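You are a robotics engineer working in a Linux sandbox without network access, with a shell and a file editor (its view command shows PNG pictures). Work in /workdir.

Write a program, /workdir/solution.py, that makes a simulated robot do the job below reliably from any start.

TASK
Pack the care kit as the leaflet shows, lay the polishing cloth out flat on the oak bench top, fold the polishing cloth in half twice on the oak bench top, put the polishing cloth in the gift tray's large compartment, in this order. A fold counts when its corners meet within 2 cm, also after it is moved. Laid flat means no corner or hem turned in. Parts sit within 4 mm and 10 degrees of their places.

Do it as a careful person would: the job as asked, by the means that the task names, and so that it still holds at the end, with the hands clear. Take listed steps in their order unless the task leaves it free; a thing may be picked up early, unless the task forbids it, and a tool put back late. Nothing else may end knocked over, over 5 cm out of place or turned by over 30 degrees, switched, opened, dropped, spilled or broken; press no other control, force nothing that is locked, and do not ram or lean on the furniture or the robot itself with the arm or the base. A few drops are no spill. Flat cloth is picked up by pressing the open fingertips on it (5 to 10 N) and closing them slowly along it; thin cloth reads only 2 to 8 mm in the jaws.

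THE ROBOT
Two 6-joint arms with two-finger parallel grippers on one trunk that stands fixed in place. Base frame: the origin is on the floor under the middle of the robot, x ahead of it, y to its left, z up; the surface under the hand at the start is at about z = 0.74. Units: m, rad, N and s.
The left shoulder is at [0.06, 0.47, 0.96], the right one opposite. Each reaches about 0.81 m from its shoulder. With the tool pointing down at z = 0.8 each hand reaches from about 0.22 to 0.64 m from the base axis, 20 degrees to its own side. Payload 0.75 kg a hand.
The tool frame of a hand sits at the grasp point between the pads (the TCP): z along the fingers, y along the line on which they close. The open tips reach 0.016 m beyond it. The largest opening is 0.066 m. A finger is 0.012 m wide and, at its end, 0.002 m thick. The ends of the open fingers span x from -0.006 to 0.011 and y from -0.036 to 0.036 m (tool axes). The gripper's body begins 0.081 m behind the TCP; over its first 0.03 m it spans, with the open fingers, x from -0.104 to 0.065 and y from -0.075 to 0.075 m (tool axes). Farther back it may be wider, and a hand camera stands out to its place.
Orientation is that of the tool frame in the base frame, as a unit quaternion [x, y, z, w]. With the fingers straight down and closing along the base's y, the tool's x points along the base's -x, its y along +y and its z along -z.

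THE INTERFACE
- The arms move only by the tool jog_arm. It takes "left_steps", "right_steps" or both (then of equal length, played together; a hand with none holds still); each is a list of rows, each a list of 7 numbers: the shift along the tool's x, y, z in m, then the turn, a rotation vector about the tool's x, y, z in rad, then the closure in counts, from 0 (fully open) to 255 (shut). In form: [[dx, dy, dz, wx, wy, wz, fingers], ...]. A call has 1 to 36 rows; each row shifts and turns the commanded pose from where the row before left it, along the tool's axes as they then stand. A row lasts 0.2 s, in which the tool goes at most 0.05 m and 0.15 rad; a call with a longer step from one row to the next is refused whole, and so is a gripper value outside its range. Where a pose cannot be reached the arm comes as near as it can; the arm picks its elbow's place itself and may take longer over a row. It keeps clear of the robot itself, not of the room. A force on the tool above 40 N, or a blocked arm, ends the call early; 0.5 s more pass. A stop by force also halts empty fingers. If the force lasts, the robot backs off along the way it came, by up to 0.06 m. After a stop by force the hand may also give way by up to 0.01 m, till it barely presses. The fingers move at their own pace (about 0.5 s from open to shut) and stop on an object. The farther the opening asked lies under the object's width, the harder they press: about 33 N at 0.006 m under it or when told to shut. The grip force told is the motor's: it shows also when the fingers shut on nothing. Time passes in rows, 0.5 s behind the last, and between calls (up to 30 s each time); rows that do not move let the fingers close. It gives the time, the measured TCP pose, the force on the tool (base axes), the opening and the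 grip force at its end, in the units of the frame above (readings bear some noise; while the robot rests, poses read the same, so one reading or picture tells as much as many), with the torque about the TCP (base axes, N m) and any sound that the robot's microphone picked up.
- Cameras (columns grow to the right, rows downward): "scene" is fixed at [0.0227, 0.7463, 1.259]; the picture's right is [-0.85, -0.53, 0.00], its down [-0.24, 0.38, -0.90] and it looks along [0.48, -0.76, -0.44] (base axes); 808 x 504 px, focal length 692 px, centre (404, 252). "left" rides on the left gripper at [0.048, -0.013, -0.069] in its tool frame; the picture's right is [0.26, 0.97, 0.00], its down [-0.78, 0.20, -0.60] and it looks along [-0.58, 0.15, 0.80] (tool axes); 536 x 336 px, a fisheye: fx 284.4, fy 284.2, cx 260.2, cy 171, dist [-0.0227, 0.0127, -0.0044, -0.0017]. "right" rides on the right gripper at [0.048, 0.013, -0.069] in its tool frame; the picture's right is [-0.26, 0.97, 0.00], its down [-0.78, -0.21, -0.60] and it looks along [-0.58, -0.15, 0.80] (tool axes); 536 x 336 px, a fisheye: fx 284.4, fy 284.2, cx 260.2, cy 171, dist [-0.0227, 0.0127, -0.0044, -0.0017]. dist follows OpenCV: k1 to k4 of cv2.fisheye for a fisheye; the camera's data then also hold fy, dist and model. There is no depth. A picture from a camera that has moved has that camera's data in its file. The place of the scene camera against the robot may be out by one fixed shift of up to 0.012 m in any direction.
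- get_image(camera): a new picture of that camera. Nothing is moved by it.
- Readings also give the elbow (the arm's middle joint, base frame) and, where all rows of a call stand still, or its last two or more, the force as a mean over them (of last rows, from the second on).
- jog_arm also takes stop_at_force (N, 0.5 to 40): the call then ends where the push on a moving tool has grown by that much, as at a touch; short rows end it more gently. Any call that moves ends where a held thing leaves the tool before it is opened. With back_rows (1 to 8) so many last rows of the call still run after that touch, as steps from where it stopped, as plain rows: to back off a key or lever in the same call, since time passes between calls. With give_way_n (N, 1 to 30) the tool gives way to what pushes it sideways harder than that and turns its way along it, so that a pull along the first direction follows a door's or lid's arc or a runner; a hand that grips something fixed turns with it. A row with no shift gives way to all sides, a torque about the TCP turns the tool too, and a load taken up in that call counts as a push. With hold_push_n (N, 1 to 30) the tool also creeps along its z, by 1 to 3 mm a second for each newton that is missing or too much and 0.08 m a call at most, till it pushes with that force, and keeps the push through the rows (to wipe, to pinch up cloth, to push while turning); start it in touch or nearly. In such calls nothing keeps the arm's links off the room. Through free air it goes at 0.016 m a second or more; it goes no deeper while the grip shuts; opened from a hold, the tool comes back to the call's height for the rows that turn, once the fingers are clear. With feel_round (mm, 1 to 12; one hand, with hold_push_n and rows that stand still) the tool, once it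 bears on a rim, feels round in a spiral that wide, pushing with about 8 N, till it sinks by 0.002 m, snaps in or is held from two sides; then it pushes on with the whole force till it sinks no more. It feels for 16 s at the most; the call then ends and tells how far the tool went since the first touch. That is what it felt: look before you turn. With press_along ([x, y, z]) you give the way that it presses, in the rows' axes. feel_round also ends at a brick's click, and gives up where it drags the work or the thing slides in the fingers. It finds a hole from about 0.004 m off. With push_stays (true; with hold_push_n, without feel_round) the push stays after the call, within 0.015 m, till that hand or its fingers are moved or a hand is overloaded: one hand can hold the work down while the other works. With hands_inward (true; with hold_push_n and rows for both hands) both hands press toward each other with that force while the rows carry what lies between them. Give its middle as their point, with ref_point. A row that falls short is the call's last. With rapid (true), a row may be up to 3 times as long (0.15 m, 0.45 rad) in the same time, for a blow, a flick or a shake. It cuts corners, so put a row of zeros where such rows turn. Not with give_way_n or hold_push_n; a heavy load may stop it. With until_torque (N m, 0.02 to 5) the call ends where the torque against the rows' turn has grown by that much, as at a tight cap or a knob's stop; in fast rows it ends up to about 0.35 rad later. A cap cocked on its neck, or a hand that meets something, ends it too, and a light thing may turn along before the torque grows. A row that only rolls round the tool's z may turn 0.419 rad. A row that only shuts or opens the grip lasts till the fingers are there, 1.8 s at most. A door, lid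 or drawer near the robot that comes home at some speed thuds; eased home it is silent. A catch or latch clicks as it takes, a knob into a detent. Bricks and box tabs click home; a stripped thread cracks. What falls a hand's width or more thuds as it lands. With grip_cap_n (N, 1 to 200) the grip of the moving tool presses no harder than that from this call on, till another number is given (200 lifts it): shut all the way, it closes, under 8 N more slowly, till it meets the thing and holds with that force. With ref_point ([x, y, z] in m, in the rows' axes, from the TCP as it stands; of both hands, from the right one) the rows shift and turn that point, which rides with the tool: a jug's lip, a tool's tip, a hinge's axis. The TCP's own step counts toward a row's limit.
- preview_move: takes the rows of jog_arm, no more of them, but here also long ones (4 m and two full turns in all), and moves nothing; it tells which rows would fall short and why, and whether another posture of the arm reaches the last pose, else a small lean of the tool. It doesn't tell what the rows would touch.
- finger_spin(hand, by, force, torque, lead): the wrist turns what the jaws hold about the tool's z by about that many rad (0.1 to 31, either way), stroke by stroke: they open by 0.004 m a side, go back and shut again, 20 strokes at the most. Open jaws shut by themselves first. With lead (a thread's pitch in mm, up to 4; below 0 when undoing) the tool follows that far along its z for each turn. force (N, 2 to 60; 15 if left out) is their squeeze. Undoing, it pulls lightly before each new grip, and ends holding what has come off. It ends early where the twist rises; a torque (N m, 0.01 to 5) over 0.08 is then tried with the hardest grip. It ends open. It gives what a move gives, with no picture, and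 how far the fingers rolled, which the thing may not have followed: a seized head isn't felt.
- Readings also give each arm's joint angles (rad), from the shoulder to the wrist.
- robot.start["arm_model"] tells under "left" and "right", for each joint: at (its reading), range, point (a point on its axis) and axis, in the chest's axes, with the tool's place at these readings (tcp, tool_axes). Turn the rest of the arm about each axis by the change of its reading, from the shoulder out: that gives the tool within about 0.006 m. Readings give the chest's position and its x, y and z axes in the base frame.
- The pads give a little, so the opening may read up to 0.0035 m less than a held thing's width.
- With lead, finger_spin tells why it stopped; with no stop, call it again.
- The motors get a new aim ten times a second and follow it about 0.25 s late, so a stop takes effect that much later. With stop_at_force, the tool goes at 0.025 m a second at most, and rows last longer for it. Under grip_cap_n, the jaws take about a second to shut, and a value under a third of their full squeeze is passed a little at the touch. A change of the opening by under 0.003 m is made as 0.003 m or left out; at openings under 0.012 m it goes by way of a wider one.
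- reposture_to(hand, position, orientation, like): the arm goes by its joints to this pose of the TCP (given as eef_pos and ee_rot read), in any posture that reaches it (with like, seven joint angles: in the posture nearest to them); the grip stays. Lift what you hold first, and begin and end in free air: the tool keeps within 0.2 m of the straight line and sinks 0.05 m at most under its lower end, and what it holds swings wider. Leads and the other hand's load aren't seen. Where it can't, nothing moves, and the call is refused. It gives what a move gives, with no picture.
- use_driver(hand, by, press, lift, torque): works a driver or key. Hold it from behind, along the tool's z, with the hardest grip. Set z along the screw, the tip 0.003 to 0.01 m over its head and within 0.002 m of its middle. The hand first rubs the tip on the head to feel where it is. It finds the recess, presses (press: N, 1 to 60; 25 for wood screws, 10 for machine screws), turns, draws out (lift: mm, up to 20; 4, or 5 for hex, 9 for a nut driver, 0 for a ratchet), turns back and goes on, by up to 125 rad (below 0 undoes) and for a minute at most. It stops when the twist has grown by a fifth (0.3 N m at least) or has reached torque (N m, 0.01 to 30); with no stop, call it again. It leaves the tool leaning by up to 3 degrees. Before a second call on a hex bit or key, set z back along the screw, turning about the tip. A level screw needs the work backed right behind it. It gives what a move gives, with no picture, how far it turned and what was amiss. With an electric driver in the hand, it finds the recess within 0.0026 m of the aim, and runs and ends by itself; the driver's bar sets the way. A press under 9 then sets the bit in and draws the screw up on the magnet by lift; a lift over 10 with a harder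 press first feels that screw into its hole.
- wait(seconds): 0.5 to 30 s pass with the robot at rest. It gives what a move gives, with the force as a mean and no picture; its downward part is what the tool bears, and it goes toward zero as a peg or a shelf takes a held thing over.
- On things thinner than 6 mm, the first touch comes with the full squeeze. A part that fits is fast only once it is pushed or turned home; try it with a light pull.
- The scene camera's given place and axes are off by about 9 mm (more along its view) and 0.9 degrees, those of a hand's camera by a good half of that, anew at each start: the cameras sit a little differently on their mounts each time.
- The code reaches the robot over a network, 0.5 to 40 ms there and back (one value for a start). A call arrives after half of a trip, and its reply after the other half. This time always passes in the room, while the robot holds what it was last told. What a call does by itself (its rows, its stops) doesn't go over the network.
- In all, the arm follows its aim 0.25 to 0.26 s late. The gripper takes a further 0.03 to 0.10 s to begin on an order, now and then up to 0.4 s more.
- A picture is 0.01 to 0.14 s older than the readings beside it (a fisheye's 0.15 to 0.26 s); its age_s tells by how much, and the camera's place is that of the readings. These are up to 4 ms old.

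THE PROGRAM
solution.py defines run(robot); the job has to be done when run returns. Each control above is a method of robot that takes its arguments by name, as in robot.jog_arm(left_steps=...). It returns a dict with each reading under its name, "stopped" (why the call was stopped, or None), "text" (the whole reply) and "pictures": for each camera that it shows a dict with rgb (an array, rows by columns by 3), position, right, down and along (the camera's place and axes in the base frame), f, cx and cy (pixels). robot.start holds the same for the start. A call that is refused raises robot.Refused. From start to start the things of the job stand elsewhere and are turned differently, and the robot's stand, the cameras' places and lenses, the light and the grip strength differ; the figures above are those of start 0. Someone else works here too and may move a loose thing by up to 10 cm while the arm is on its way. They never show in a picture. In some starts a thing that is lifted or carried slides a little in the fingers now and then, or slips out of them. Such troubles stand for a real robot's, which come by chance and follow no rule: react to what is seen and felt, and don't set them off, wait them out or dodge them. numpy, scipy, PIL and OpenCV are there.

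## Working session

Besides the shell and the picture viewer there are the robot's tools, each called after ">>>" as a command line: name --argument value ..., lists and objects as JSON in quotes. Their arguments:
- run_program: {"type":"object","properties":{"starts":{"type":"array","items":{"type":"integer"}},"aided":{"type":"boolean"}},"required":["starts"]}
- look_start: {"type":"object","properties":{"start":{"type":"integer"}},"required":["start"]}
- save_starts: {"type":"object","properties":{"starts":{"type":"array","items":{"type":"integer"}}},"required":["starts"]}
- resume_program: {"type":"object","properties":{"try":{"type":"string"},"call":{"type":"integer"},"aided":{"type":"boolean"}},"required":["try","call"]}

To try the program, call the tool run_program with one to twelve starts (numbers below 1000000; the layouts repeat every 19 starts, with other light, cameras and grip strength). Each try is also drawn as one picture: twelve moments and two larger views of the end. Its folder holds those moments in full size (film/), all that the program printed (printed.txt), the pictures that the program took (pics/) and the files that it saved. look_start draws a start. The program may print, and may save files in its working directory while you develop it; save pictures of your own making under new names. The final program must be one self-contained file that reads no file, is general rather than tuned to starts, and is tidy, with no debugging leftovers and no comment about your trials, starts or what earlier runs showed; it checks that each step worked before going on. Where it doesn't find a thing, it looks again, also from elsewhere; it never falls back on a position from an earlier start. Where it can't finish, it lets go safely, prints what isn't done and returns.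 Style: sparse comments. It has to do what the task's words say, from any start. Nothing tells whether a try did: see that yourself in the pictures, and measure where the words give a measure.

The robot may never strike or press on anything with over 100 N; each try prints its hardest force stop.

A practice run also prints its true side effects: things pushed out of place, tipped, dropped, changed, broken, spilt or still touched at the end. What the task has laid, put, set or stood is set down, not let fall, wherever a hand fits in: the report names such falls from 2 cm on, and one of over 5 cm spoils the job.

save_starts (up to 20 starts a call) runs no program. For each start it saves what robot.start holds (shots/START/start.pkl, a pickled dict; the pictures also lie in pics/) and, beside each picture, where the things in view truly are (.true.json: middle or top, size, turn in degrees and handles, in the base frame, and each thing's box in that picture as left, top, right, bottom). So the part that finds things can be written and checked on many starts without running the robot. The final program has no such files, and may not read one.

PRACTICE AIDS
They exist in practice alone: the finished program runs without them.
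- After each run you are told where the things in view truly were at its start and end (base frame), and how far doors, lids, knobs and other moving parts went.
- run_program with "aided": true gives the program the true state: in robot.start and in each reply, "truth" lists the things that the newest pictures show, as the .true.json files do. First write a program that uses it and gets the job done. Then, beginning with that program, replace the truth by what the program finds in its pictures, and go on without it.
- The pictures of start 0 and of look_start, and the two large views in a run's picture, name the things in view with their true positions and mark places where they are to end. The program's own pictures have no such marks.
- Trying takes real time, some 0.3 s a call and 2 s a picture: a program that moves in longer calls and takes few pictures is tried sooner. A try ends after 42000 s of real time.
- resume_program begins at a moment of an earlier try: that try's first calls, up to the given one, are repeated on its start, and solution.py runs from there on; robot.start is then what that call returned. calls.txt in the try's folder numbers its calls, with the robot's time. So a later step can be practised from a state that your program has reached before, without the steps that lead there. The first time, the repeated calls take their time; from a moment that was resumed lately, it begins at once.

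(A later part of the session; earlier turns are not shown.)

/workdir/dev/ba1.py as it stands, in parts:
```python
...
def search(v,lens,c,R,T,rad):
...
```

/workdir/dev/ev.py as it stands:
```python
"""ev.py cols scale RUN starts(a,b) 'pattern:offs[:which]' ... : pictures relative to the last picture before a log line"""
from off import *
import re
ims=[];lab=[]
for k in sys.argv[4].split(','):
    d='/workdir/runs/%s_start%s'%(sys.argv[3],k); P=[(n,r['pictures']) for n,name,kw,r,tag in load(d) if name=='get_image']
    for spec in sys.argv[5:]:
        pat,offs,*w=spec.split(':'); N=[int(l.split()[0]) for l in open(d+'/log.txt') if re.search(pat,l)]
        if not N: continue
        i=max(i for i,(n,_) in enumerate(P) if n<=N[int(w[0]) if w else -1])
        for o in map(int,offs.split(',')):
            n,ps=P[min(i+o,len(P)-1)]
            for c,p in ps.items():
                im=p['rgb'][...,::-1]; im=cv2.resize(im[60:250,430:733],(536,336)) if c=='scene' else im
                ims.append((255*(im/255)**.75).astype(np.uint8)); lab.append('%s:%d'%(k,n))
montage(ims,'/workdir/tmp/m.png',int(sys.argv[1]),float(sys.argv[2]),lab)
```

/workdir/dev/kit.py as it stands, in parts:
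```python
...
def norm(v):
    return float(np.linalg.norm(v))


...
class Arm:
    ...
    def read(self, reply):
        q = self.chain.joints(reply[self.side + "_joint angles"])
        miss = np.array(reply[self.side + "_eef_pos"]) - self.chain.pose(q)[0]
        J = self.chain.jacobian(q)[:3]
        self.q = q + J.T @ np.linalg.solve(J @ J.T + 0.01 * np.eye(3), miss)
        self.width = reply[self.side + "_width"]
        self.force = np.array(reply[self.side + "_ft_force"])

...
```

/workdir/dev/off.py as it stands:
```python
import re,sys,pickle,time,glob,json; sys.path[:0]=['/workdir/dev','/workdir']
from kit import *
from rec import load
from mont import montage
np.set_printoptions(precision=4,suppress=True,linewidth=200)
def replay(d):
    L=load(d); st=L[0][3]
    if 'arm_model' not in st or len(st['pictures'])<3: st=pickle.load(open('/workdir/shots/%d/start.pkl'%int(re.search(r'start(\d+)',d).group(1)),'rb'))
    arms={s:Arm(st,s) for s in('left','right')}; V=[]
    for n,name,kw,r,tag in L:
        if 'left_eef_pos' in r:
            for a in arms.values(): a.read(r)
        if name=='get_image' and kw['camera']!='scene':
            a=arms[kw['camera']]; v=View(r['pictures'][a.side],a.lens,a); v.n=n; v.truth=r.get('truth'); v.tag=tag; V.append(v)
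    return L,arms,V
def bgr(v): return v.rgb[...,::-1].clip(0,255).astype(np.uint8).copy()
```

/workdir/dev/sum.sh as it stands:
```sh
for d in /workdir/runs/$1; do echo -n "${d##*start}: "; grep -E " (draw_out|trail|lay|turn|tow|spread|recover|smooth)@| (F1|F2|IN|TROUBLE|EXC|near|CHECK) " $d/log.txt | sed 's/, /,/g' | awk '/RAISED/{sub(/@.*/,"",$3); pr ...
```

>>> run_program --starts '[0,4,5,1,6,7,8,12,17,18,10,13]' --aided true

```text
start 0: the program ran to its end; ended at 493 s after 260 calls; force stops 0; side effects: care basket was pushed out of place; picture: runs/102_start0/film.png
truly, at the start (base frame, m): silver dip jar middle [0.445, 0.251, 0.772], turned 136.0 degrees; gem wash bottle middle [0.594, 0.18, 0.755], turned -173.0 degrees; rouge stick middle [0.316, 0.266, 0.78], turned 77.0 degrees; polish stick middle [0.387, 0.24, 0.78], turned 2.0 degrees; buffing block middle [0.367, 0.295, 0.771], turned 167.0 degrees; polishing cloth middle [0.572, -0.428, 0.759], its own corners [[0.676, -0.353, 0.781], [0.496, -0.334, 0.745], [0.464, -0.491, 0.745], [0.646, -0.5, 0.747]], 40% lying open; oak bench top top [0.645, 0.085, 0.74], turned -90.0 degrees; gift tray's large compartment top [0.396, 0.085, 0.745], turned -90.0 degrees; care goods board middle [0.44, 0.265, 0.744], turned -90.0 degrees; gift tray middle [0.43, 0.085, 0.753], turned -90.0 degrees; care kit leaflet middle [0.77, 0.198, 0.873], turned -87.0 degrees
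truly, at the end (base frame, m): silver dip jar middle [0.445, 0.251, 0.772], turned 136.0 degrees; gem wash bottle middle [0.594, 0.18, 0.755], turned -173.0 degrees; rouge stick middle [0.316, 0.266, 0.78], turned 77.0 degrees; polish stick middle [0.387, 0.24, 0.78], turned 2.0 degrees; buffing block middle [0.367, 0.295, 0.771], turned 167.0 degrees; polishing cloth middle [0.429, -0.162, 0.749], its own corners [[0.438, -0.136, 0.741], [0.328, -0.121, 0.744], [0.384, -0.324, 0.741], [0.44, -0.154, 0.755]], 50% lying open; oak bench top top [0.645, 0.085, 0.74], turned -90.0 degrees; gift tray's large compartment top [0.396, 0.085, 0.745], turned -90.0 degrees; gift tray middle [0.43, 0.085, 0.753], turned -90.0 degrees; care goods board middle [0.44, 0.265, 0.744], turned -90.0 degrees; small basket middle [0.718, -0.48, 0.77], turned -91.0 degrees

start 4: the program ran to its end; ended at 519 s after 266 calls; force stops 0; side effects: care basket was pushed out of place; picture: runs/102_start4/film.png
truly, at the start (base frame, m): silver dip jar middle [0.443, 0.265, 0.772], turned -90.0 degrees; gem wash bottle middle [0.636, 0.238, 0.755], turned 85.0 degrees; rouge stick middle [0.386, 0.287, 0.78], turned -91.0 degrees; polish stick middle [0.538, 0.344, 0.75], turned -180.0 degrees; buffing block middle [0.326, 0.265, 0.771], turned -90.0 degrees; polishing cloth middle [0.523, -0.386, 0.759], its own corners [[0.632, -0.319, 0.781], [0.454, -0.287, 0.745], [0.411, -0.441, 0.745], [0.592, -0.463, 0.747]], 40% lying open; oak bench top top [0.645, 0.085, 0.74], turned -90.0 degrees; gift tray's large compartment top [0.396, 0.085, 0.745], turned -90.0 degrees; gift tray middle [0.43, 0.085, 0.753], turned -90.0 degrees; care goods board middle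 [0.44, 0.265, 0.744], turned -90.0 degrees; small basket middle [0.52, -0.384, 0.77], turned -106.0 degrees
truly, at the end (base frame, m): silver dip jar middle [0.443, 0.265, 0.772], turned -90.0 degrees; gem wash bottle middle [0.636, 0.238, 0.755], turned 85.0 degrees; rouge stick middle [0.386, 0.287, 0.78], turned -91.0 degrees; polish stick middle [0.538, 0.344, 0.75], turned -180.0 degrees; buffing block middle [0.326, 0.265, 0.771], turned -90.0 degrees; polishing cloth middle [0.394, 0.094, 0.751], its own corners [[0.324, 0.029, 0.746], [0.34, 0.032, 0.768], [0.337, 0.01, 0.75], [0.326, 0.04, 0.748]], 27% lying open; oak bench top top [0.645, 0.085, 0.74], turned -90.0 degrees; gift tray's large compartment top [0.396, 0.085, 0.745], turned -90.0 degrees; gift tray middle [0.43, 0.085, 0.753], turned -90.0 degrees; care goods board middle [0.44, 0.265, 0.744], turned -90.0 degrees

start 5: the program ran to its end; ended at 643 s after 330 calls; force stops 0; side effects: care basket was pushed out of place; picture: runs/102_start5/film.png
truly, at the start (base frame, m): silver dip jar middle [0.326, 0.266, 0.772], turned 96.0 degrees; gem wash bottle middle [0.583, 0.298, 0.786], turned 19.0 degrees; rouge stick middle [0.394, 0.249, 0.78], turned 176.0 degrees; polish stick middle [0.406, 0.348, 0.75], turned 2.0 degrees; buffing block middle [0.524, 0.285, 0.771], turned 37.0 degrees; polishing cloth middle [0.583, -0.443, 0.759], its own corners [[0.709, -0.42, 0.781], [0.555, -0.325, 0.745], [0.458, -0.453, 0.745], [0.619, -0.54, 0.747]], 41% lying open; oak bench top top [0.645, 0.085, 0.74], turned -90.0 degrees; gift tray's large compartment top [0.396, 0.085, 0.745], turned -90.0 degrees; care goods board middle [0.453, 0.269, 0.744],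 turned -88.0 degrees; gift tray middle [0.43, 0.085, 0.753], turned -90.0 degrees; care kit leaflet middle [0.785, 0.101, 0.873], turned -94.0 degrees
truly, at the end (base frame, m): silver dip jar middle [0.326, 0.266, 0.772], turned 96.0 degrees; gem wash bottle middle [0.583, 0.298, 0.786], turned 19.0 degrees; rouge stick middle [0.394, 0.249, 0.78], turned 176.0 degrees; polish stick middle [0.406, 0.348, 0.75], turned 2.0 degrees; buffing block middle [0.524, 0.285, 0.771], turned 37.0 degrees; polishing cloth middle [0.395, 0.08, 0.75], its own corners [[0.338, 0.007, 0.746], [0.323, 0.019, 0.751], [0.329, 0.008, 0.75], [0.341, 0.01, 0.747]], 27% lying open; oak bench top top [0.645, 0.085, 0.74], turned -90.0 degrees; gift tray's large compartment top [0.395, 0.085, 0.745], turned -90.0 degrees; gift tray middle [0.43, 0.085, 0.753], turned -90.0 degrees; care goods board middle [0.453, 0.269, 0.744], turned -88.0 degrees; care kit leaflet middle [0.785, 0.101, 0.873], turned -94.0 degrees; teal t-shirt middle [0.627, 0.63, 0.766], its own corners (two of the hem, then the upper outer ends) [[0.604, 0.685, 0.746], [0.651, 0.66, 0.742], [0.593, 0.621, 0.741], [0.773, 0.632, 0.747]], the middle of its top edge [0.665, 0.591, 0.742], 20% lying open

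start 1: the program ran to its end; ended at 465 s after 233 calls; force stops 0; side effects: care basket was pushed out of place; picture: runs/102_start1/film.png
truly, at the start (base frame, m): silver dip jar middle [0.44, 0.313, 0.769], turned 39.0 degrees; gem wash bottle middle [0.545, 0.292, 0.786], turned 25.0 degrees; rouge stick middle [0.502, 0.267, 0.78], turned -91.0 degrees; polish stick middle [0.381, 0.28, 0.78], turned 82.0 degrees; buffing block middle [0.295, 0.286, 0.771], turned -71.0 degrees; polishing cloth middle [0.577, -0.387, 0.759], its own corners [[0.698, -0.346, 0.781], [0.531, -0.275, 0.745], [0.455, -0.415, 0.745], [0.626, -0.478, 0.747]], 41% lying open; oak bench top top [0.645, 0.085, 0.74], turned -90.0 degrees; gift tray's large compartment top [0.396, 0.085, 0.745], turned -90.0 degrees; gift tray middle [0.43, 0.085, 0.753], turned -90.0 degrees; care goods board middle [0.435, 0.267, 0.744], turned -91.0 degrees; small basket middle [0.574, -0.384, 0.77], turned -119.0 degrees
truly, at the end (base frame, m): silver dip jar middle [0.44, 0.313, 0.769], turned 39.0 degrees; gem wash bottle middle [0.545, 0.292, 0.786], turned 25.0 degrees; rouge stick middle [0.502, 0.267, 0.78], turned -91.0 degrees; polish stick middle [0.381, 0.28, 0.78], turned 82.0 degrees; buffing block middle [0.295, 0.286, 0.771], turned -71.0 degrees; polishing cloth middle [0.399, 0.079, 0.75], its own corners [[0.343, 0.019, 0.746], [0.327, 0.008, 0.748], [0.338, 0.002, 0.746], [0.348, 0.023, 0.749]], 30% lying open; oak bench top top [0.645, 0.085, 0.74], turned -90.0 degrees; gift tray's large compartment top [0.395, 0.085, 0.745], turned -90.0 degrees; gift tray middle [0.43, 0.085, 0.753], turned -90.0 degrees; care goods board middle [0.435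, 0.267, 0.744], turned -91.0 degrees

start 6: the program ran to its end; ended at 505 s after 262 calls; force stops 0; side effects: care basket was pushed out of place; picture: runs/102_start6/film.png
truly, at the start (base frame, m): silver dip jar middle [0.398, 0.268, 0.772], turned -91.0 degrees; gem wash bottle middle [0.582, 0.235, 0.757], turned -102.0 degrees; rouge stick middle [0.452, 0.318, 0.772], turned 114.0 degrees; polish stick middle [0.323, 0.208, 0.768], turned 129.0 degrees; buffing block middle [0.283, 0.32, 0.768], turned -52.0 degrees; polishing cloth middle [0.525, -0.379, 0.759], its own corners [[0.608, -0.282, 0.781], [0.429, -0.306, 0.745], [0.435, -0.466, 0.745], [0.614, -0.431, 0.747]], 40% lying open; oak bench top top [0.595, 0.085, 0.74], turned -90.0 degrees; gift tray's large compartment top [0.346, 0.085, 0.745], turned -90.0 degrees; gift tray middle [0.38, 0.085, 0.753], turned -90.0 degrees; care goods board middle [0.394, 0.268, 0.744], turned -91.0 degrees; care kit leaflet middle [0.736, 0.131, 0.873], turned -79.0 degrees; small basket middle [0.522, -0.378, 0.77], turned -88.0 degrees
truly, at the end (base frame, m): silver dip jar middle [0.398, 0.268, 0.772], turned -91.0 degrees; gem wash bottle middle [0.582, 0.235, 0.757], turned -102.0 degrees; rouge stick middle [0.452, 0.318, 0.772], turned 114.0 degrees; polish stick middle [0.323, 0.208, 0.768], turned 129.0 degrees; buffing block middle [0.283, 0.32, 0.768], turned -52.0 degrees; polishing cloth middle [0.456, -0.226, 0.751], its own corners [[0.352, -0.204, 0.752], [0.401, -0.196, 0.749], [0.64, -0.253, 0.76], [0.415, -0.169, 0.759]], 37% lying open; oak bench top top [0.595, 0.085, 0.74], turned -90.0 degrees; small basket middle [0.715, -0.483, 0.77],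 turned -90.0 degrees; care goods board middle [0.394, 0.268, 0.744], turned -91.0 degrees; gift tray middle [0.38, 0.085, 0.753], turned -90.0 degrees; care kit leaflet middle [0.736, 0.131, 0.873], turned -79.0 degrees; teal t-shirt middle [0.577, 0.63, 0.766], its own corners (two of the hem, then the upper outer ends) [[0.554, 0.685, 0.746], [0.601, 0.66, 0.742], [0.543, 0.621, 0.741], [0.723, 0.632, 0.747]], the middle of its top edge [0.615, 0.591, 0.742], 20% lying open

start 7: the program ran to its end; ended at 546 s after 279 calls; force stops 0; side effects: care basket was pushed out of place; picture: runs/102_start7/film.png
truly, at the start (base frame, m): silver dip jar middle [0.443, 0.265, 0.772], turned -90.0 degrees; gem wash bottle middle [0.558, 0.294, 0.786], turned 25.0 degrees; rouge stick middle [0.544, 0.214, 0.772], turned -174.0 degrees; polish stick middle [0.38, 0.206, 0.77], turned 6.0 degrees; buffing block middle [0.326, 0.265, 0.771], turned -90.0 degrees; polishing cloth middle [0.691, -0.315, 0.759], its own corners [[0.796, -0.241, 0.781], [0.616, -0.22, 0.745], [0.582, -0.377, 0.745], [0.764, -0.387, 0.747]], 40% lying open; oak bench top top [0.645, 0.085, 0.74], turned -90.0 degrees; gift tray's large compartment top [0.396, 0.085, 0.745], turned -90.0 degrees; teal t-shirt middle [0.627, 0.63, 0.766], its own corners (two of the hem, then the upper outer ends) [[0.604, 0.685, 0.746], [0.651, 0.66, 0.742], [0.593, 0.621, 0.741], [0.773, 0.632, 0.747]], the middle of its top edge [0.665, 0.591, 0.742], 20% lying open; gift tray middle [0.43, 0.085, 0.753], turned -90.0 degrees
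truly, at the end (base frame, m): silver dip jar middle [0.443, 0.265, 0.772], turned -90.0 degrees; gem wash bottle middle [0.558, 0.294, 0.786], turned 25.0 degrees; rouge stick middle [0.544, 0.214, 0.772], turned -174.0 degrees; polish stick middle [0.381, 0.206, 0.77], turned 5.0 degrees; buffing block middle [0.326, 0.265, 0.771], turned -90.0 degrees; polishing cloth middle [0.396, 0.091, 0.75], its own corners [[0.337, 0.028, 0.746], [0.325, 0.024, 0.752], [0.335, 0.012, 0.746], [0.337, 0.033, 0.748]], 28% lying open; oak bench top top [0.645, 0.085, 0.74], turned -90.0 degrees; gift tray's large compartment top [0.396, 0.085, 0.745], turned -90.0 degrees; gift tray middle [0.43, 0.085, 0.753], turned -90.0 degrees; care goods board middle [0.44, 0.265, 0.744], turned -90.0 degrees; care kit leaflet middle [0.776, 0.091, 0.873], turned -93.0 degrees

start 8: the program ran to its end; ended at 521 s after 266 calls; force stops 0; side effects: care basket was pushed out of place; picture: runs/102_start8/film.png
truly, at the start (base frame, m): silver dip jar middle [0.456, 0.273, 0.772], turned -86.0 degrees; gem wash bottle middle [0.516, 0.283, 0.786], turned 179.0 degrees; rouge stick middle [0.637, 0.207, 0.75], turned -170.0 degrees; polish stick middle [0.403, 0.286, 0.78], turned 180.0 degrees; buffing block middle [0.294, 0.279, 0.769], turned -131.0 degrees; polishing cloth middle [0.633, -0.456, 0.759], its own corners [[0.699, -0.346, 0.781], [0.526, -0.401, 0.745], [0.559, -0.557, 0.745], [0.73, -0.493, 0.747]], 40% lying open; oak bench top top [0.645, 0.085, 0.74], turned -90.0 degrees; gift tray's large compartment top [0.395, 0.085, 0.745], turned -90.0 degrees; teal t-shirt middle [0.627, 0.63, 0.766], its own corners (two of the hem, then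 the upper outer ends) [[0.604, 0.685, 0.746], [0.651, 0.66, 0.742], [0.593, 0.621, 0.741], [0.773, 0.632, 0.747]], the middle of its top edge [0.665, 0.591, 0.742], 20% lying open; gift tray middle [0.43, 0.085, 0.753], turned -90.0 degrees
truly, at the end (base frame, m): silver dip jar middle [0.456, 0.273, 0.772], turned -86.0 degrees; gem wash bottle middle [0.516, 0.283, 0.786], turned 179.0 degrees; rouge stick middle [0.637, 0.207, 0.75], turned -170.0 degrees; polish stick middle [0.403, 0.286, 0.78], turned 180.0 degrees; polishing cloth middle [0.403, 0.09, 0.751], its own corners [[0.352, 0.016, 0.746], [0.349, 0.019, 0.764], [0.347, 0.011, 0.748], [0.347, 0.027, 0.748]], 26% lying open; oak bench top top [0.645, 0.085, 0.74], turned -90.0 degrees; gift tray's large compartment top [0.395, 0.085, 0.745], turned -90.0 degrees; gift tray middle [0.43, 0.085, 0.753], turned -90.0 degrees; care goods board middle [0.453, 0.272, 0.744], turned -86.0 degrees; care kit leaflet middle [0.79, 0.037, 0.873], turned -80.0 degrees; teal t-shirt middle [0.627, 0.63, 0.766], its own corners (two of the hem, then the upper outer ends) [[0.604, 0.685, 0.746], [0.651, 0.66, 0.742], [0.593, 0.621, 0.741], [0.773, 0.632, 0.747]], the middle of its top edge [0.665, 0.591, 0.742], 20% lying open

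start 12: the program ran to its end; ended at 529 s after 268 calls; force stops 0; side effects: care basket was pushed out of place; picture: runs/102_start12/film.png
truly, at the start (base frame, m): silver dip jar middle [0.455, 0.251, 0.772], turned -118.0 degrees; gem wash bottle middle [0.636, 0.231, 0.755], turned -93.0 degrees; rouge stick middle [0.391, 0.206, 0.769], turned 108.0 degrees; polish stick middle [0.277, 0.283, 0.772], turned 47.0 degrees; buffing block middle [0.34, 0.315, 0.768], turned -17.0 degrees; polishing cloth middle [0.513, -0.402, 0.759], its own corners [[0.621, -0.333, 0.781], [0.442, -0.305, 0.745], [0.402, -0.459, 0.745], [0.583, -0.478, 0.747]], 41% lying open; oak bench top top [0.645, 0.085, 0.74], turned -90.0 degrees; gift tray's large compartment top [0.396, 0.085, 0.745], turned -90.0 degrees; care goods board middle [0.44, 0.265, 0.744], turned -90.0 degrees; gift tray middle [0.43, 0.085, 0.753], turned -90.0 degrees; small basket middle [0.51, -0.4, 0.77], turned -105.0 degrees
truly, at the end (base frame, m): silver dip jar middle [0.455, 0.251, 0.772], turned -118.0 degrees; gem wash bottle middle [0.636, 0.231, 0.755], turned -93.0 degrees; rouge stick middle [0.391, 0.206, 0.769], turned 108.0 degrees; polish stick middle [0.277, 0.283, 0.772], turned 47.0 degrees; buffing block middle [0.34, 0.316, 0.768], turned -17.0 degrees; polishing cloth middle [0.396, 0.097, 0.752], its own corners [[0.326, 0.045, 0.746], [0.328, 0.037, 0.751], [0.331, 0.02, 0.746], [0.321, 0.05, 0.746]], 27% lying open; oak bench top top [0.645, 0.085, 0.74], turned -90.0 degrees; gift tray's large compartment top [0.396, 0.085, 0.745], turned -90.0 degrees; gift tray middle [0.43, 0.085, 0.753], turned -90.0 degrees; care goods board middle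 [0.44, 0.265, 0.744], turned -90.0 degrees; care kit leaflet middle [0.792, 0.108, 0.873], turned -100.0 degrees

start 17: the program ran to its end; ended at 470 s after 249 calls; force stops 0; side effects: care basket was pushed out of place; picture: runs/102_start17/film.png
truly, at the start (base frame, m): silver dip jar middle [0.481, 0.285, 0.772], turned -170.0 degrees; gem wash bottle middle [0.542, 0.253, 0.786], turned 158.0 degrees; rouge stick middle [0.394, 0.254, 0.78], turned 77.0 degrees; polish stick middle [0.351, 0.206, 0.77], turned -150.0 degrees; buffing block middle [0.337, 0.291, 0.771], turned -96.0 degrees; polishing cloth middle [0.512, -0.339, 0.759], its own corners [[0.617, -0.265, 0.781], [0.437, -0.245, 0.745], [0.404, -0.401, 0.745], [0.586, -0.412, 0.747]], 40% lying open; oak bench top top [0.645, 0.085, 0.74], turned -90.0 degrees; gift tray's large compartment top [0.396, 0.085, 0.745], turned -90.0 degrees; care goods board middle [0.44, 0.265, 0.744], turned -90.0 degrees; gift tray middle [0.43, 0.085, 0.753], turned -90.0 degrees; small basket middle [0.509, -0.337, 0.77], turned -102.0 degrees
truly, at the end (base frame, m): silver dip jar middle [0.481, 0.285, 0.772], turned -170.0 degrees; gem wash bottle middle [0.542, 0.253, 0.786], turned 158.0 degrees; rouge stick middle [0.394, 0.254, 0.78], turned 77.0 degrees; polish stick middle [0.352, 0.206, 0.77], turned -150.0 degrees; buffing block middle [0.337, 0.291, 0.771], turned -96.0 degrees; polishing cloth middle [0.397, 0.08, 0.75], its own corners [[0.325, 0.013, 0.746], [0.345, 0.015, 0.759], [0.341, 0.006, 0.751], [0.328, 0.014, 0.748]], 27% lying open; oak bench top top [0.645, 0.085, 0.74], turned -90.0 degrees; gift tray's large compartment top [0.396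, 0.085, 0.745], turned -90.0 degrees; gift tray middle [0.43, 0.085, 0.753], turned -90.0 degrees; care goods board middle [0.44, 0.265, 0.744], turned -90.0 degrees; care kit leaflet middle [0.79, 0.068, 0.873], turned -78.0 degrees

start 18: the program ran to its end; ended at 480 s after 248 calls; force stops 0; side effects: care basket was pushed out of place; picture: runs/102_start18/film.png
truly, at the start (base frame, m): silver dip jar middle [0.404, 0.25, 0.772], turned -83.0 degrees; gem wash bottle middle [0.462, 0.25, 0.786], turned 39.0 degrees; rouge stick middle [0.344, 0.35, 0.75], turned -1.0 degrees; polish stick middle [0.411, 0.314, 0.772], turned 106.0 degrees; buffing block middle [0.3, 0.213, 0.764], turned 91.0 degrees; polishing cloth middle [0.632, -0.434, 0.759], its own corners [[0.709, -0.332, 0.781], [0.531, -0.367, 0.745], [0.547, -0.526, 0.745], [0.723, -0.481, 0.747]], 41% lying open; oak bench top top [0.645, 0.085, 0.74], turned -90.0 degrees; gift tray's large compartment top [0.396, 0.085, 0.745], turned -90.0 degrees; care goods board middle [0.44, 0.265, 0.744], turned -90.0 degrees; gift tray middle [0.43, 0.085, 0.753], turned -90.0 degrees
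truly, at the end (base frame, m): silver dip jar middle [0.404, 0.25, 0.772], turned -83.0 degrees; gem wash bottle middle [0.462, 0.25, 0.786], turned 39.0 degrees; rouge stick middle [0.344, 0.35, 0.75], turned -1.0 degrees; polish stick middle [0.411, 0.314, 0.772], turned 106.0 degrees; buffing block middle [0.3, 0.213, 0.764], turned 91.0 degrees; polishing cloth middle [0.408, -0.427, 0.742], its own corners [[0.551, -0.57, 0.741], [0.49, -0.336, 0.741], [0.274, -0.292, 0.744], [0.274, -0.563, 0.749]], 98% lying open; oak bench top top [0.645, 0.085, 0.74], turned -90.0 degrees; gift tray's large compartment top [0.396, 0.085, 0.745], turned -90.0 degrees; care goods board middle [0.44, 0.265, 0.744], turned -90.0 degrees; small basket middle [0.72, -0.482, 0.77], turned -91.0 degrees; teal t-shirt middle [0.627, 0.63, 0.766], its own corners (two of the hem, then the upper outer ends) [[0.604, 0.685, 0.746], [0.651, 0.66, 0.742], [0.593, 0.621, 0.741], [0.773, 0.632, 0.747]], the middle of its top edge [0.665, 0.591, 0.742], 20% lying open

start 10: the program ran to its end; ended at 488 s after 252 calls; force stops 0; side effects: care basket was pushed out of place; picture: runs/102_start10/film.png
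truly, at the start (base frame, m): silver dip jar middle [0.447, 0.243, 0.772], turned -78.0 degrees; gem wash bottle middle [0.627, 0.261, 0.756], turned 88.0 degrees; rouge stick middle [0.301, 0.342, 0.75], turned 0.0 degrees; polish stick middle [0.315, 0.206, 0.77], turned 113.0 degrees; buffing block middle [0.326, 0.265, 0.771], turned -90.0 degrees; polishing cloth middle [0.592, -0.406, 0.759], its own corners [[0.633, -0.285, 0.781], [0.475, -0.374, 0.745], [0.54, -0.52, 0.745], [0.694, -0.422, 0.747]], 40% lying open; oak bench top top [0.645, 0.085, 0.74], turned -90.0 degrees; gift tray's large compartment top [0.396, 0.085, 0.745], turned -90.0 degrees; care goods board middle [0.44, 0.265, 0.744], turned -90.0 degrees; gift tray middle [0.43, 0.085, 0.753], turned -90.0 degrees
truly, at the end (base frame, m): silver dip jar middle [0.447, 0.243, 0.772], turned -78.0 degrees; gem wash bottle middle [0.627, 0.261, 0.756], turned 88.0 degrees; rouge stick middle [0.301, 0.342, 0.75], turned 0.0 degrees; polish stick middle [0.315, 0.206, 0.77], turned 113.0 degrees; buffing block middle [0.326, 0.265, 0.771], turned -90.0 degrees; polishing cloth middle [0.398, 0.089, 0.75], its own corners [[0.346, 0.022, 0.746], [0.33, 0.019, 0.755], [0.338, 0.008, 0.746], [0.345, 0.027, 0.748]], 29% lying open; oak bench top top [0.645, 0.085, 0.74], turned -90.0 degrees; gift tray's large compartment top [0.396, 0.085, 0.745], turned -90.0 degrees; gift tray middle [0.43, 0.085, 0.753], turned -90.0 degrees; care goods board middle [0.44, 0.265, 0.744], turned -90.0 degrees; care kit leaflet middle [0.75, 0.059, 0.873], turned -93.0 degrees

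start 13: the program ran to its end; ended at 484 s after 250 calls; force stops 0; side effects: care basket was pushed out of place; picture: runs/102_start13/film.png
truly, at the start (base frame, m): silver dip jar middle [0.489, 0.235, 0.772], turned 81.0 degrees; gem wash bottle middle [0.398, 0.267, 0.786], turned -148.0 degrees; rouge stick middle [0.336, 0.341, 0.75], turned 180.0 degrees; polish stick middle [0.285, 0.35, 0.75], turned 6.0 degrees; buffing block middle [0.326, 0.265, 0.771], turned -90.0 degrees; polishing cloth middle [0.705, -0.418, 0.759], its own corners [[0.786, -0.319, 0.781], [0.607, -0.347, 0.745], [0.616, -0.507, 0.745], [0.795, -0.469, 0.747]], 40% lying open; oak bench top top [0.645, 0.085, 0.74], turned -90.0 degrees; gift tray's large compartment top [0.396, 0.085, 0.745], turned -90.0 degrees; gift tray middle [0.43, 0.085, 0.753], turned -90.0 degrees; care goods board middle [0.44, 0.265, 0.744], turned -90.0 degrees
truly, at the end (base frame, m): silver dip jar middle [0.489, 0.235, 0.772], turned 81.0 degrees; gem wash bottle middle [0.398, 0.267, 0.786], turned -148.0 degrees; rouge stick middle [0.336, 0.341, 0.75], turned 180.0 degrees; polish stick middle [0.285, 0.35, 0.75], turned 6.0 degrees; buffing block middle [0.326, 0.265, 0.771], turned -90.0 degrees; polishing cloth middle [0.471, -0.223, 0.742], its own corners [[0.325, -0.361, 0.744], [0.331, -0.094, 0.752], [0.605, -0.09, 0.745], [0.567, -0.338, 0.741]], 98% lying open; oak bench top top [0.645, 0.085, 0.74], turned -90.0 degrees; gift tray's large compartment top [0.396, 0.085, 0.745], turned -90.0 degrees; small basket middle [0.72, -0.476, 0.77], turned -90.0 degrees; gift tray middle [0.43, 0.085, 0.753], turned -90.0 degrees; care goods board middle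 [0.44, 0.265, 0.744], turned -90.0 degrees; care kit leaflet middle [0.751, 0.112, 0.873], turned -101.0 degrees; teal t-shirt middle [0.627, 0.63, 0.766], its own corners (two of the hem, then the upper outer ends) [[0.604, 0.685, 0.746], [0.651, 0.66, 0.742], [0.593, 0.621, 0.741], [0.773, 0.632, 0.747]], the middle of its top edge [0.665, 0.591, 0.742], 20% lying open
```

```bash
cd /workdir; sh dev/sum.sh '102_*' | cut -c1-520
```

```text
0: draw_out41 u41 u39 u40 !lay trail41 recover41 u41 u40 w42 lay42 u44 w47 lay47 u47 trail51 u50 !spread {260  EXC SystemError('time') [('run',42),('spread',2105),('open_out',2051),} 
1: draw_out41 u42 w99 lay99 smooth99 w99 FLAT.99(128,t250) {154  F1 [[8,-2,-13],[-1,3,-8]]} u51 {195  F2 [[9,1,2],[-6,4,7],[6,-5,14]] 15 17} smooth29 {206  F2 [[17,-4,0],[19,-14,2],[-6,4,3]] 31 31} u29 {233  IN [[-5,-17,0],[-16,-11,2],[5,4,3]] 26 26} 
10: draw_out41 u45 u44 w99 lay99 smooth99 smooth99 w98 FLAT.98(147,t284) {173  F1 [[9,2,-14],[0,1,-10]]} u51 {214  F2 [[12,-2,0],[-7,-1,4],[3,-5,10]] 19 19} smooth29 {225  F2 [[13,-5,0],[-6,-1,3],[6,-13,9]] 19 20} u29 {252  IN [[-8,-14,0],[-1,5,2],[-16,-3,9]] 20 20} 
12: draw_out41 u40 u41 recover41 u41 w99 lay99 w99 FLAT.99(163,t319) {187  F1 [[11,1,-3],[8,0,-4]]} u52 {228  F2 [[-11,-3,0],[10,15,6],[-5,10,13]] 28 28} smooth27 {239  F2 [[17,13,0],[-10,-4,2],[-2,6,5]] 32 32} u28 {268  IN [[5,-25,0],[-5,5,0],[2,-8,5]] 32 32} 
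13: draw_out42 u43 w97 lay97 smooth97 w99 FLAT.99(141,t264) {167  F1 [[23,-1,-11],[9,-16,-3]]} u50 {201  TROUBLE an arm has not got to its goal} recover35 u37 w98 lay98 !spread {250  EXC SystemError('time') [('run',42),('spread',2078),('see',7)]} 
17: draw_out41 u41 u42 w99 lay99 w99 smooth99 u00 FLAT.00(146,t266) {172  F1 [[3,-1,-6],[4,10,-2]]} u50 {213  F2 [[-5,0,2],[7,12,8],[-3,19,14]] 19 24} smooth27 {224  F2 [[-5,0,2],[7,12,6],[-2,18,13]] 18 22} u27 {249  IN [[3,1,2],[16,-7,5],[20,2,13]] 20 24} 
18: draw_out45 u45 w94 lay94 smooth96 smooth96 smooth93 w98 w96 smooth96 w97 lay97 smooth98 smooth98 smooth98 smooth97 w98 !spread {248  EXC SystemError('time') [('run',42),('spread',2102),('unroll',2022),('} 
4: draw_out37 u37 u38 w97 lay97 smooth98 w98 smooth99 u98 FLAT.98(163,t304) {187  F1 [[13,2,-9],[6,3,-1]]} u51 {228  F2 [[-9,1,2],[15,11,16],[-10,12,28]] 26 32} smooth27 {239  F2 [[-8,0,1],[21,6,3],[-1,9,22]] 30 30} u29 {266  IN [[2,11,2],[13,-19,4],[16,3,22]] 32 32} 
5: draw_out38 u38 u39 w95 lay95 smooth95 smooth95 smooth95 w96 w96 smooth96 w99 lay99 w99 FLAT.99(229,t444) {253  F1 [[3,0,-5],[0,0,-2]]} u51 {294  F2 [[5,5,2],[-3,2,2],[-2,-2,11]] 10 13} smooth28 {305  F2 [[8,-2,2],[-3,1,2],[1,-8,6]] 11 11} u28 {330  IN [[3,3,1],[-9,1,4],[-15,12,5]] 20 21} 
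6: draw_out33 u33 !lay trail35 recover35 u35 u35 !lay trail45 recover45 trail48 u48 u48 u48 u48 u49 !lay recover18 trail37 !spread {262  EXC SystemError('time') [('run',42),('spread',2078),('see',7)]} 
7: draw_out37 u37 u37 u37 u38 w00 lay00 smooth00 smooth00 w00 FLAT.00(176,t343) {200  F1 [[11,6,-13],[-1,2,-9]]} u51 {241  F2 [[-15,-7,1],[-21,-8,4],[-8,-3,9]] 22 23} smooth29 {252  F2 [[16,-2,0],[-6,-1,1],[8,-11,6]] 22 22} u28 {279  IN [[-2,-16,0],[0,5,2],[-12,-4,6]] 21 21} 
8: draw_out43 u43 u45 w92 lay92 w99 w99 smooth00 FLAT.00(163,t320) {187  F1 [[14,6,-12],[-3,0,-14]]} u52 {228  F2 [[4,-7,2],[-11,-4,3],[-9,-1,19]] 15 22} smooth27 {239  F2 [[3,-8,0],[-12,-4,3],[-8,-7,16]] 16 19} u27 {266  IN [[-5,-5,2],[-5,11,2],[-3,3,18]] 16 18} 
```

```bash
cd /workdir; grep -h -E "RAISED|stopped|near|apart" runs/102_*/log.txt | grep -v "open_out\|spread" | cut -c1-150; cd dev; python3 ev.py 3 .93 102 1,7,8 ' F1 :-2,-1,0'
```

```text
 103  198       stopped stopped in row 7 (left hand): the held thing left the tool; the commanded pose is now the measured o
 103  198    lay@102 RAISED Stopped('stopped in row 7 (left hand): the held thing left the tool; the commanded pose is now the measured on
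  93  194       stopped an arm has not got to its goal
  93  194    take_hem@85 RAISED Stopped('an arm has not got to its goal')
  79  159       stopped stopped in row 3 (right hand): the held thing left the tool; the commanded pose is now the measured 
 201  388     stopped an arm has not got to its goal
 201  388  second_fold@167 RAISED Stopped('an arm has not got to its goal')
  82  168       stopped stopped in row 5 (left hand): the held thing left the tool; the commanded pose is now the measured o
  82  168    lay@80 RAISED Stopped('stopped in row 5 (left hand): the held thing left the tool; the commanded pose is now the measured on
 135  268       stopped stopped in row 4 (left hand): the held thing left the tool; the commanded pose is now the measured o
 135  268    lay@133 RAISED Stopped('stopped in row 4 (left hand): the held thing left the tool; the commanded pose is now the measured on
 237  452       stopped stopped in row 15 (right hand): the held thing left the tool; the commanded pose is now the measured
 237  452    lay@236 RAISED Stopped('stopped in row 15 (right hand): the held thing left the tool; the commanded pose is now the measured 
  96  198       stopped stopped in row 3 (right hand): the held thing left the tool; the commanded pose is now the measured 
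```

View /workdir/tmp/m.png

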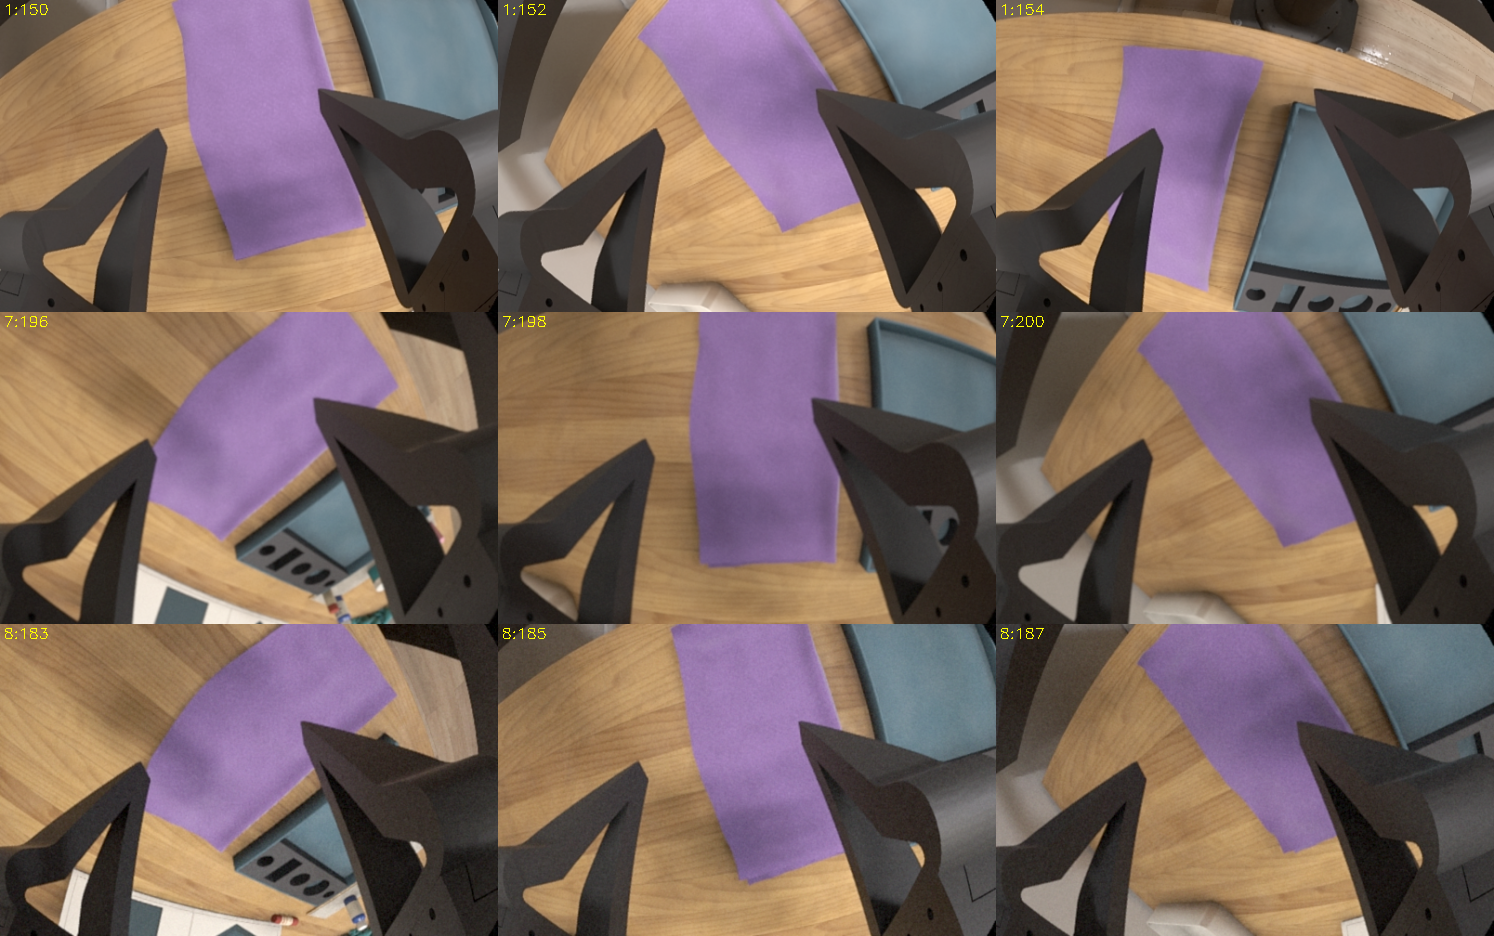

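```bash
cd /workdir/dev; cat > s1.py <<'E'
import re,glob,sys,numpy as np
def C(l): return np.array(eval(re.search(r'\[\[\S*\]\]',l).group(0)),float)
R=[]
for run in sys.argv[1:]:
  for d in sorted(glob.glob('/workdir/runs/%s_*'%run)):
    L=open(d+'/log.txt').read().split('\n'); g=lambda p:[l for l in L if p in l and 'RAISED' not in l]
    if not g('first_fold@'): continue
    a,m,b=C(g('spread@')[0]),C(g('take_midline@')[0]),C(g('first_fold@')[0])
    o=np.argsort(a[:,0]); n=sorted(o[:2],key=lambda i:a[i,1]); f=sorted(o[2:],key=lambda i:a[i,1])
    def shear(a):
        u=(a[f]-a[n]).mean(0)[:2]; v=(a[[f[1],n[1]]]-a[[f[0],n[0]]]).mean(0)[:2]; return u@v/np.linalg.norm(v)
    ln=lambda a,p:np.linalg.norm((a[p[0]]-a[p[1]])[:2])
    r=[shear(a),shear(m),(b[f]-b[n]).mean(0)[0],ln(a,f),ln(a,n),ln(b,f),ln(b,n),*a[n,2],*b[n,2]]; R.append(r)
    print(run,d.split('start')[1],*['%.0f'%x for x in r],end=' | ')
R=np.array(R); print('\nshear shearM dx Lfar Lnear Lbot Ltop z z z z\n',R.mean(0).round(1),R.std(0).round(1),np.corrcoef(R[:,:3].T)[2].round(2))
E
python3 s1.py 100 102
```

```text
100 0 -3 -6 2 271 270 278 272 7 12 9 13 | 100 10 -15 -14 16 265 272 280 275 5 16 7 15 | 100 11 -12 -10 4 268 270 279 271 3 1 4 2 | 100 14 -3 -2 -0 274 260 280 267 6 14 8 14 | 100 15 -5 -6 4 271 267 277 266 6 9 5 11 | 100 16 -3 -5 0 271 267 279 269 7 11 5 10 | 100 2 -5 -5 0 268 270 273 273 4 8 4 7 | 100 3 -6 -8 5 272 274 277 277 2 1 4 3 | 100 4 -7 -9 8 268 268 276 269 10 1 11 4 | 100 9 -9 -10 4 270 273 277 274 6 1 7 3 | 102 1 -9 -11 4 273 265 278 269 13 5 14 9 | 102 10 -10 -9 4 269 266 277 268 14 10 15 11 | 102 12 -14 -12 10 270 272 277 274 4 3 4 6 | 102 13 -11 -13 16 273 267 280 269 11 7 12 8 | 102 17 -10 -10 4 269 273 273 274 6 1 7 3 | 102 4 -14 -17 10 269 266 278 271 6 1 10 2 | 102 5 -4 -4 2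 275 274 276 273 6 1 6 3 | 102 7 -6 -9 5 274 267 279 267 14 8 14 10 | 102 8 -10 -11 6 271 261 280 263 12 10 13 15 | 
shear shearM dx Lfar Lnear Lbot Ltop z z z z
 [ -8.   -9.    5.3 270.7 268.6 277.7 270.6   7.5   6.3   8.4   7.8] [3.8 3.6 4.6 2.4 3.9 2.  3.5 3.6 4.9 3.7 4.5] [-0.77 -0.79  1.  ]
```

```bash
cd /workdir/dev; cat > s2.py <<'E'
import re,glob,sys,numpy as np
def C(l): return np.array(eval(re.search(r'\[\[\S*\]\]',l).group(0)),float)
for run in sys.argv[1:]:
  for d in sorted(glob.glob('/workdir/runs/%s_*'%run)):
    print(run,d.split('start')[1],end=': ')
    for l in open(d+'/log.txt'):
        m=re.search(r' (see|tow|turn|smooth)@.*\] (\d\.\d+)$',l)
        if m and float(m.group(2))>.96:
            a=C(l); n=np.linalg.norm; s='%.0f/%.0f'%(n(a[0]-a[2])-396,n(a[1]-a[3])-396)
            if m.group(1)!='see': print(m.group(1)[:2],s,end=' ')
    print()
E
python3 s2.py 100 102 | cut -c1-150
```

```text
100 0: to -12/-16 to -10/-15 
100 10: to -0/-40 to -0/-42 to -0/-41 to -1/-43 to -9/-27 to -6/-27 
100 11: to -3/-21 to -2/-18 
100 13: to -5/-106 to -5/-106 to -6/-100 to -6/-97 
100 14: to -16/-17 to -17/-17 to -13/-17 
100 15: to -8/-13 to -7/-13 
100 16: to -14/-17 to -12/-16 
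100 2: to -8/-13 to -7/-13 
100 3: to -4/-11 to -3/-11 
100 4: to -8/-15 to -7/-17 
100 5: 
100 9: to -3/-16 to -1/-14 
102 0: 
102 1: to -10/-16 sm -5/-16 to -3/-15 
102 10: to -7/-30 sm -7/-19 sm -4/-21 to -4/-19 
102 12: to -1/-18 to 1/-18 
102 13: to -5/-19 sm -2/-19 to -1/-17 to -6/-56 
102 17: to -4/-23 to -3/-23 sm -2/-16 tu -4/-17 
102 18: to -6/-76 to -3/-89 sm -3/-90 sm -3/-88 sm -3/-85 sm -3/-85 to -4/-83 
102 4: to -5/-43 sm -4/-32 to -3/-34 sm -3/-20 tu -4/-23 
102 5: to -6/-10 to -5/-10 
102 6: 
102 7: to -8/-35 sm -8/-12 sm -5/-13 to -4/-12 
102 8: to -8/-33 to -8/-33 sm -8/-22 
```

```bash
cd /workdir/dev; cat > s3.py <<'E'
import re,glob,sys,numpy as np
def C(l): return np.array(eval(re.search(r'\[\[\S*\]\]',l).group(0)),float)
f=lambda v:str(np.round(v).astype(int).tolist()).replace(' ','')
print('tips-L1 | L2-L1 | L3,L4 - tips at release | moved L1 L3 L4 | left tips - right tips')
for run in sys.argv[1:]:
  for d in sorted(glob.glob('/workdir/runs/%s_*'%run)):
    L=open(d+'/log.txt').read().split('\n'); g=lambda p:[l for l in L if p in l and 'RAISED' not in l]
    if not g('second_fold@'): continue
    l=g('release')[-1]; T=np.array([eval(x) for x in re.findall(r'\[[^\[\]]*\]',l)[:2]]); r=C(l); e=C(g('second_fold@')[0]); s=C(g('take_fold@')[0])
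    o=np.argsort(s[:,0]); L4,L3=sorted(o[:2],key=lambda i:s[i,2]); L1,L2=sorted(o[2:],key=lambda i:s[i,2])
    print(run,d.split('start')[1].rjust(2),f(T[1]-r[L1]),f(r[L2]-r[L1]),'|',f(r[[L3,L4]]-T[1]),'|',f((e-r)[[L1,L3,L4]]),'|',f(T[0]-T[1]),g('take_end@')[0].split()[4])
E
python3 s3.py 100 102
```

```text
tips-L1 | L2-L1 | L3,L4 - tips at release | moved L1 L3 L4 | left tips - right tips
100  0 [-25,26,15] [-3,4,2] | [[19,-24,15],[14,-24,15]] | [[13,-9,0],[40,-6,-30],[33,-15,-17]] | [10,102,5] w2.2/3.1
100 10 [-27,23,11] [-19,6,3] | [[-11,116,-9],[14,-16,3]] | [[6,2,0],[0,1,0],[2,4,0]] | [10,114,6] w2.4/2.9
100 11 [-26,19,11] [-6,3,2] | [[17,-20,12],[15,-22,12]] | [[13,-2,0],[32,9,-4],[32,8,0]] | [14,105,9] w2.2/2.5
100 14 [-19,22,11] [-4,4,3] | [[12,-15,10],[9,-17,13]] | [[1,0,0],[12,-2,-22],[8,-4,-15]] | [13,105,8] w2.3/3.2
100 15 [-18,24,14] [-9,0,2] | [[17,-19,11],[12,-24,11]] | [[4,-1,0],[11,-2,-23],[8,-1,-11]] | [11,100,3] w2.1/2.3
100 16 [-23,25,12] [-5,4,3] | [[22,-19,12],[16,-21,15]] | [[12,0,0],[17,-6,-24],[16,-3,-12]] | [13,102,5] w2.2/2.9
100  3 [-33,11,10] [-9,-8,0] | [[19,-20,10],[10,-23,3]] | [[6,3,-2],[13,5,-19],[8,9,-8]] | [5,107,8] w2.5/2.7
100  4 [-23,19,11] [-10,-5,5] | [[18,-25,8],[6,-30,8]] | [[8,2,-2],[13,-1,-20],[12,2,-12]] | [12,100,6] w2.3/2.5
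100  9 [-17,19,11] [-7,-2,3] | [[15,-19,10],[9,-19,10]] | [[1,-2,-2],[12,-1,-21],[5,2,-16]] | [10,104,6] w2.2/2.5
102  1 [-20,31,12] [-5,4,3] | [[20,-29,4],[14,-29,12]] | [[27,-2,0],[36,-3,-14],[39,-9,-10]] | [12,99,10] w2.4/2.4
102 10 [-23,28,13] [-6,2,4] | [[28,-28,10],[18,-31,13]] | [[34,-5,-1],[41,-7,-24],[42,-7,-17]] | [8,95,8] w2.4/2.4
102 12 [-16,31,12] [-10,-1,1] | [[17,-27,4],[8,-30,2]] | [[30,2,0],[39,13,-10],[33,11,-1]] | [10,92,5] w2.2/2.6
102 17 [-22,32,13] [-6,-1,1] | [[16,-30,10],[7,-29,10]] | [[24,-2,0],[37,8,-15],[36,14,-9]] | [9,91,7] w2.5/2.5
102  4 [-17,36,13] [-9,1,0] | [[14,-33,9],[-2,-26,14]] | [[13,2,0],[31,10,-6],[22,4,1]] | [10,91,6] w2.3/2.5
102  5 [-31,28,13] [-3,2,3] | [[12,-31,10],[10,-34,10]] | [[41,-7,0],[65,1,-21],[59,-3,-10]] | [7,92,9] w2.2/2.4
102  7 [-25,18,13] [-6,-2,2] | [[25,-22,1],[14,-30,8]] | [[19,-3,1],[34,8,-14],[37,13,-12]] | [6,97,10] w2.2/2.5
102  8 [-24,23,13] [-12,-4,1] | [[21,-29,9],[2,-31,11]] | [[11,2,0],[18,1,-20],[24,9,-5]] | [7,97,6] w2.5/2.2
```

```bash
cd /workdir/dev; python3 ev.py 4 .7 102 12,17,4,5 'release:-2,-1,0' ' F2 :-1:0'
```

```text
(no output)
```

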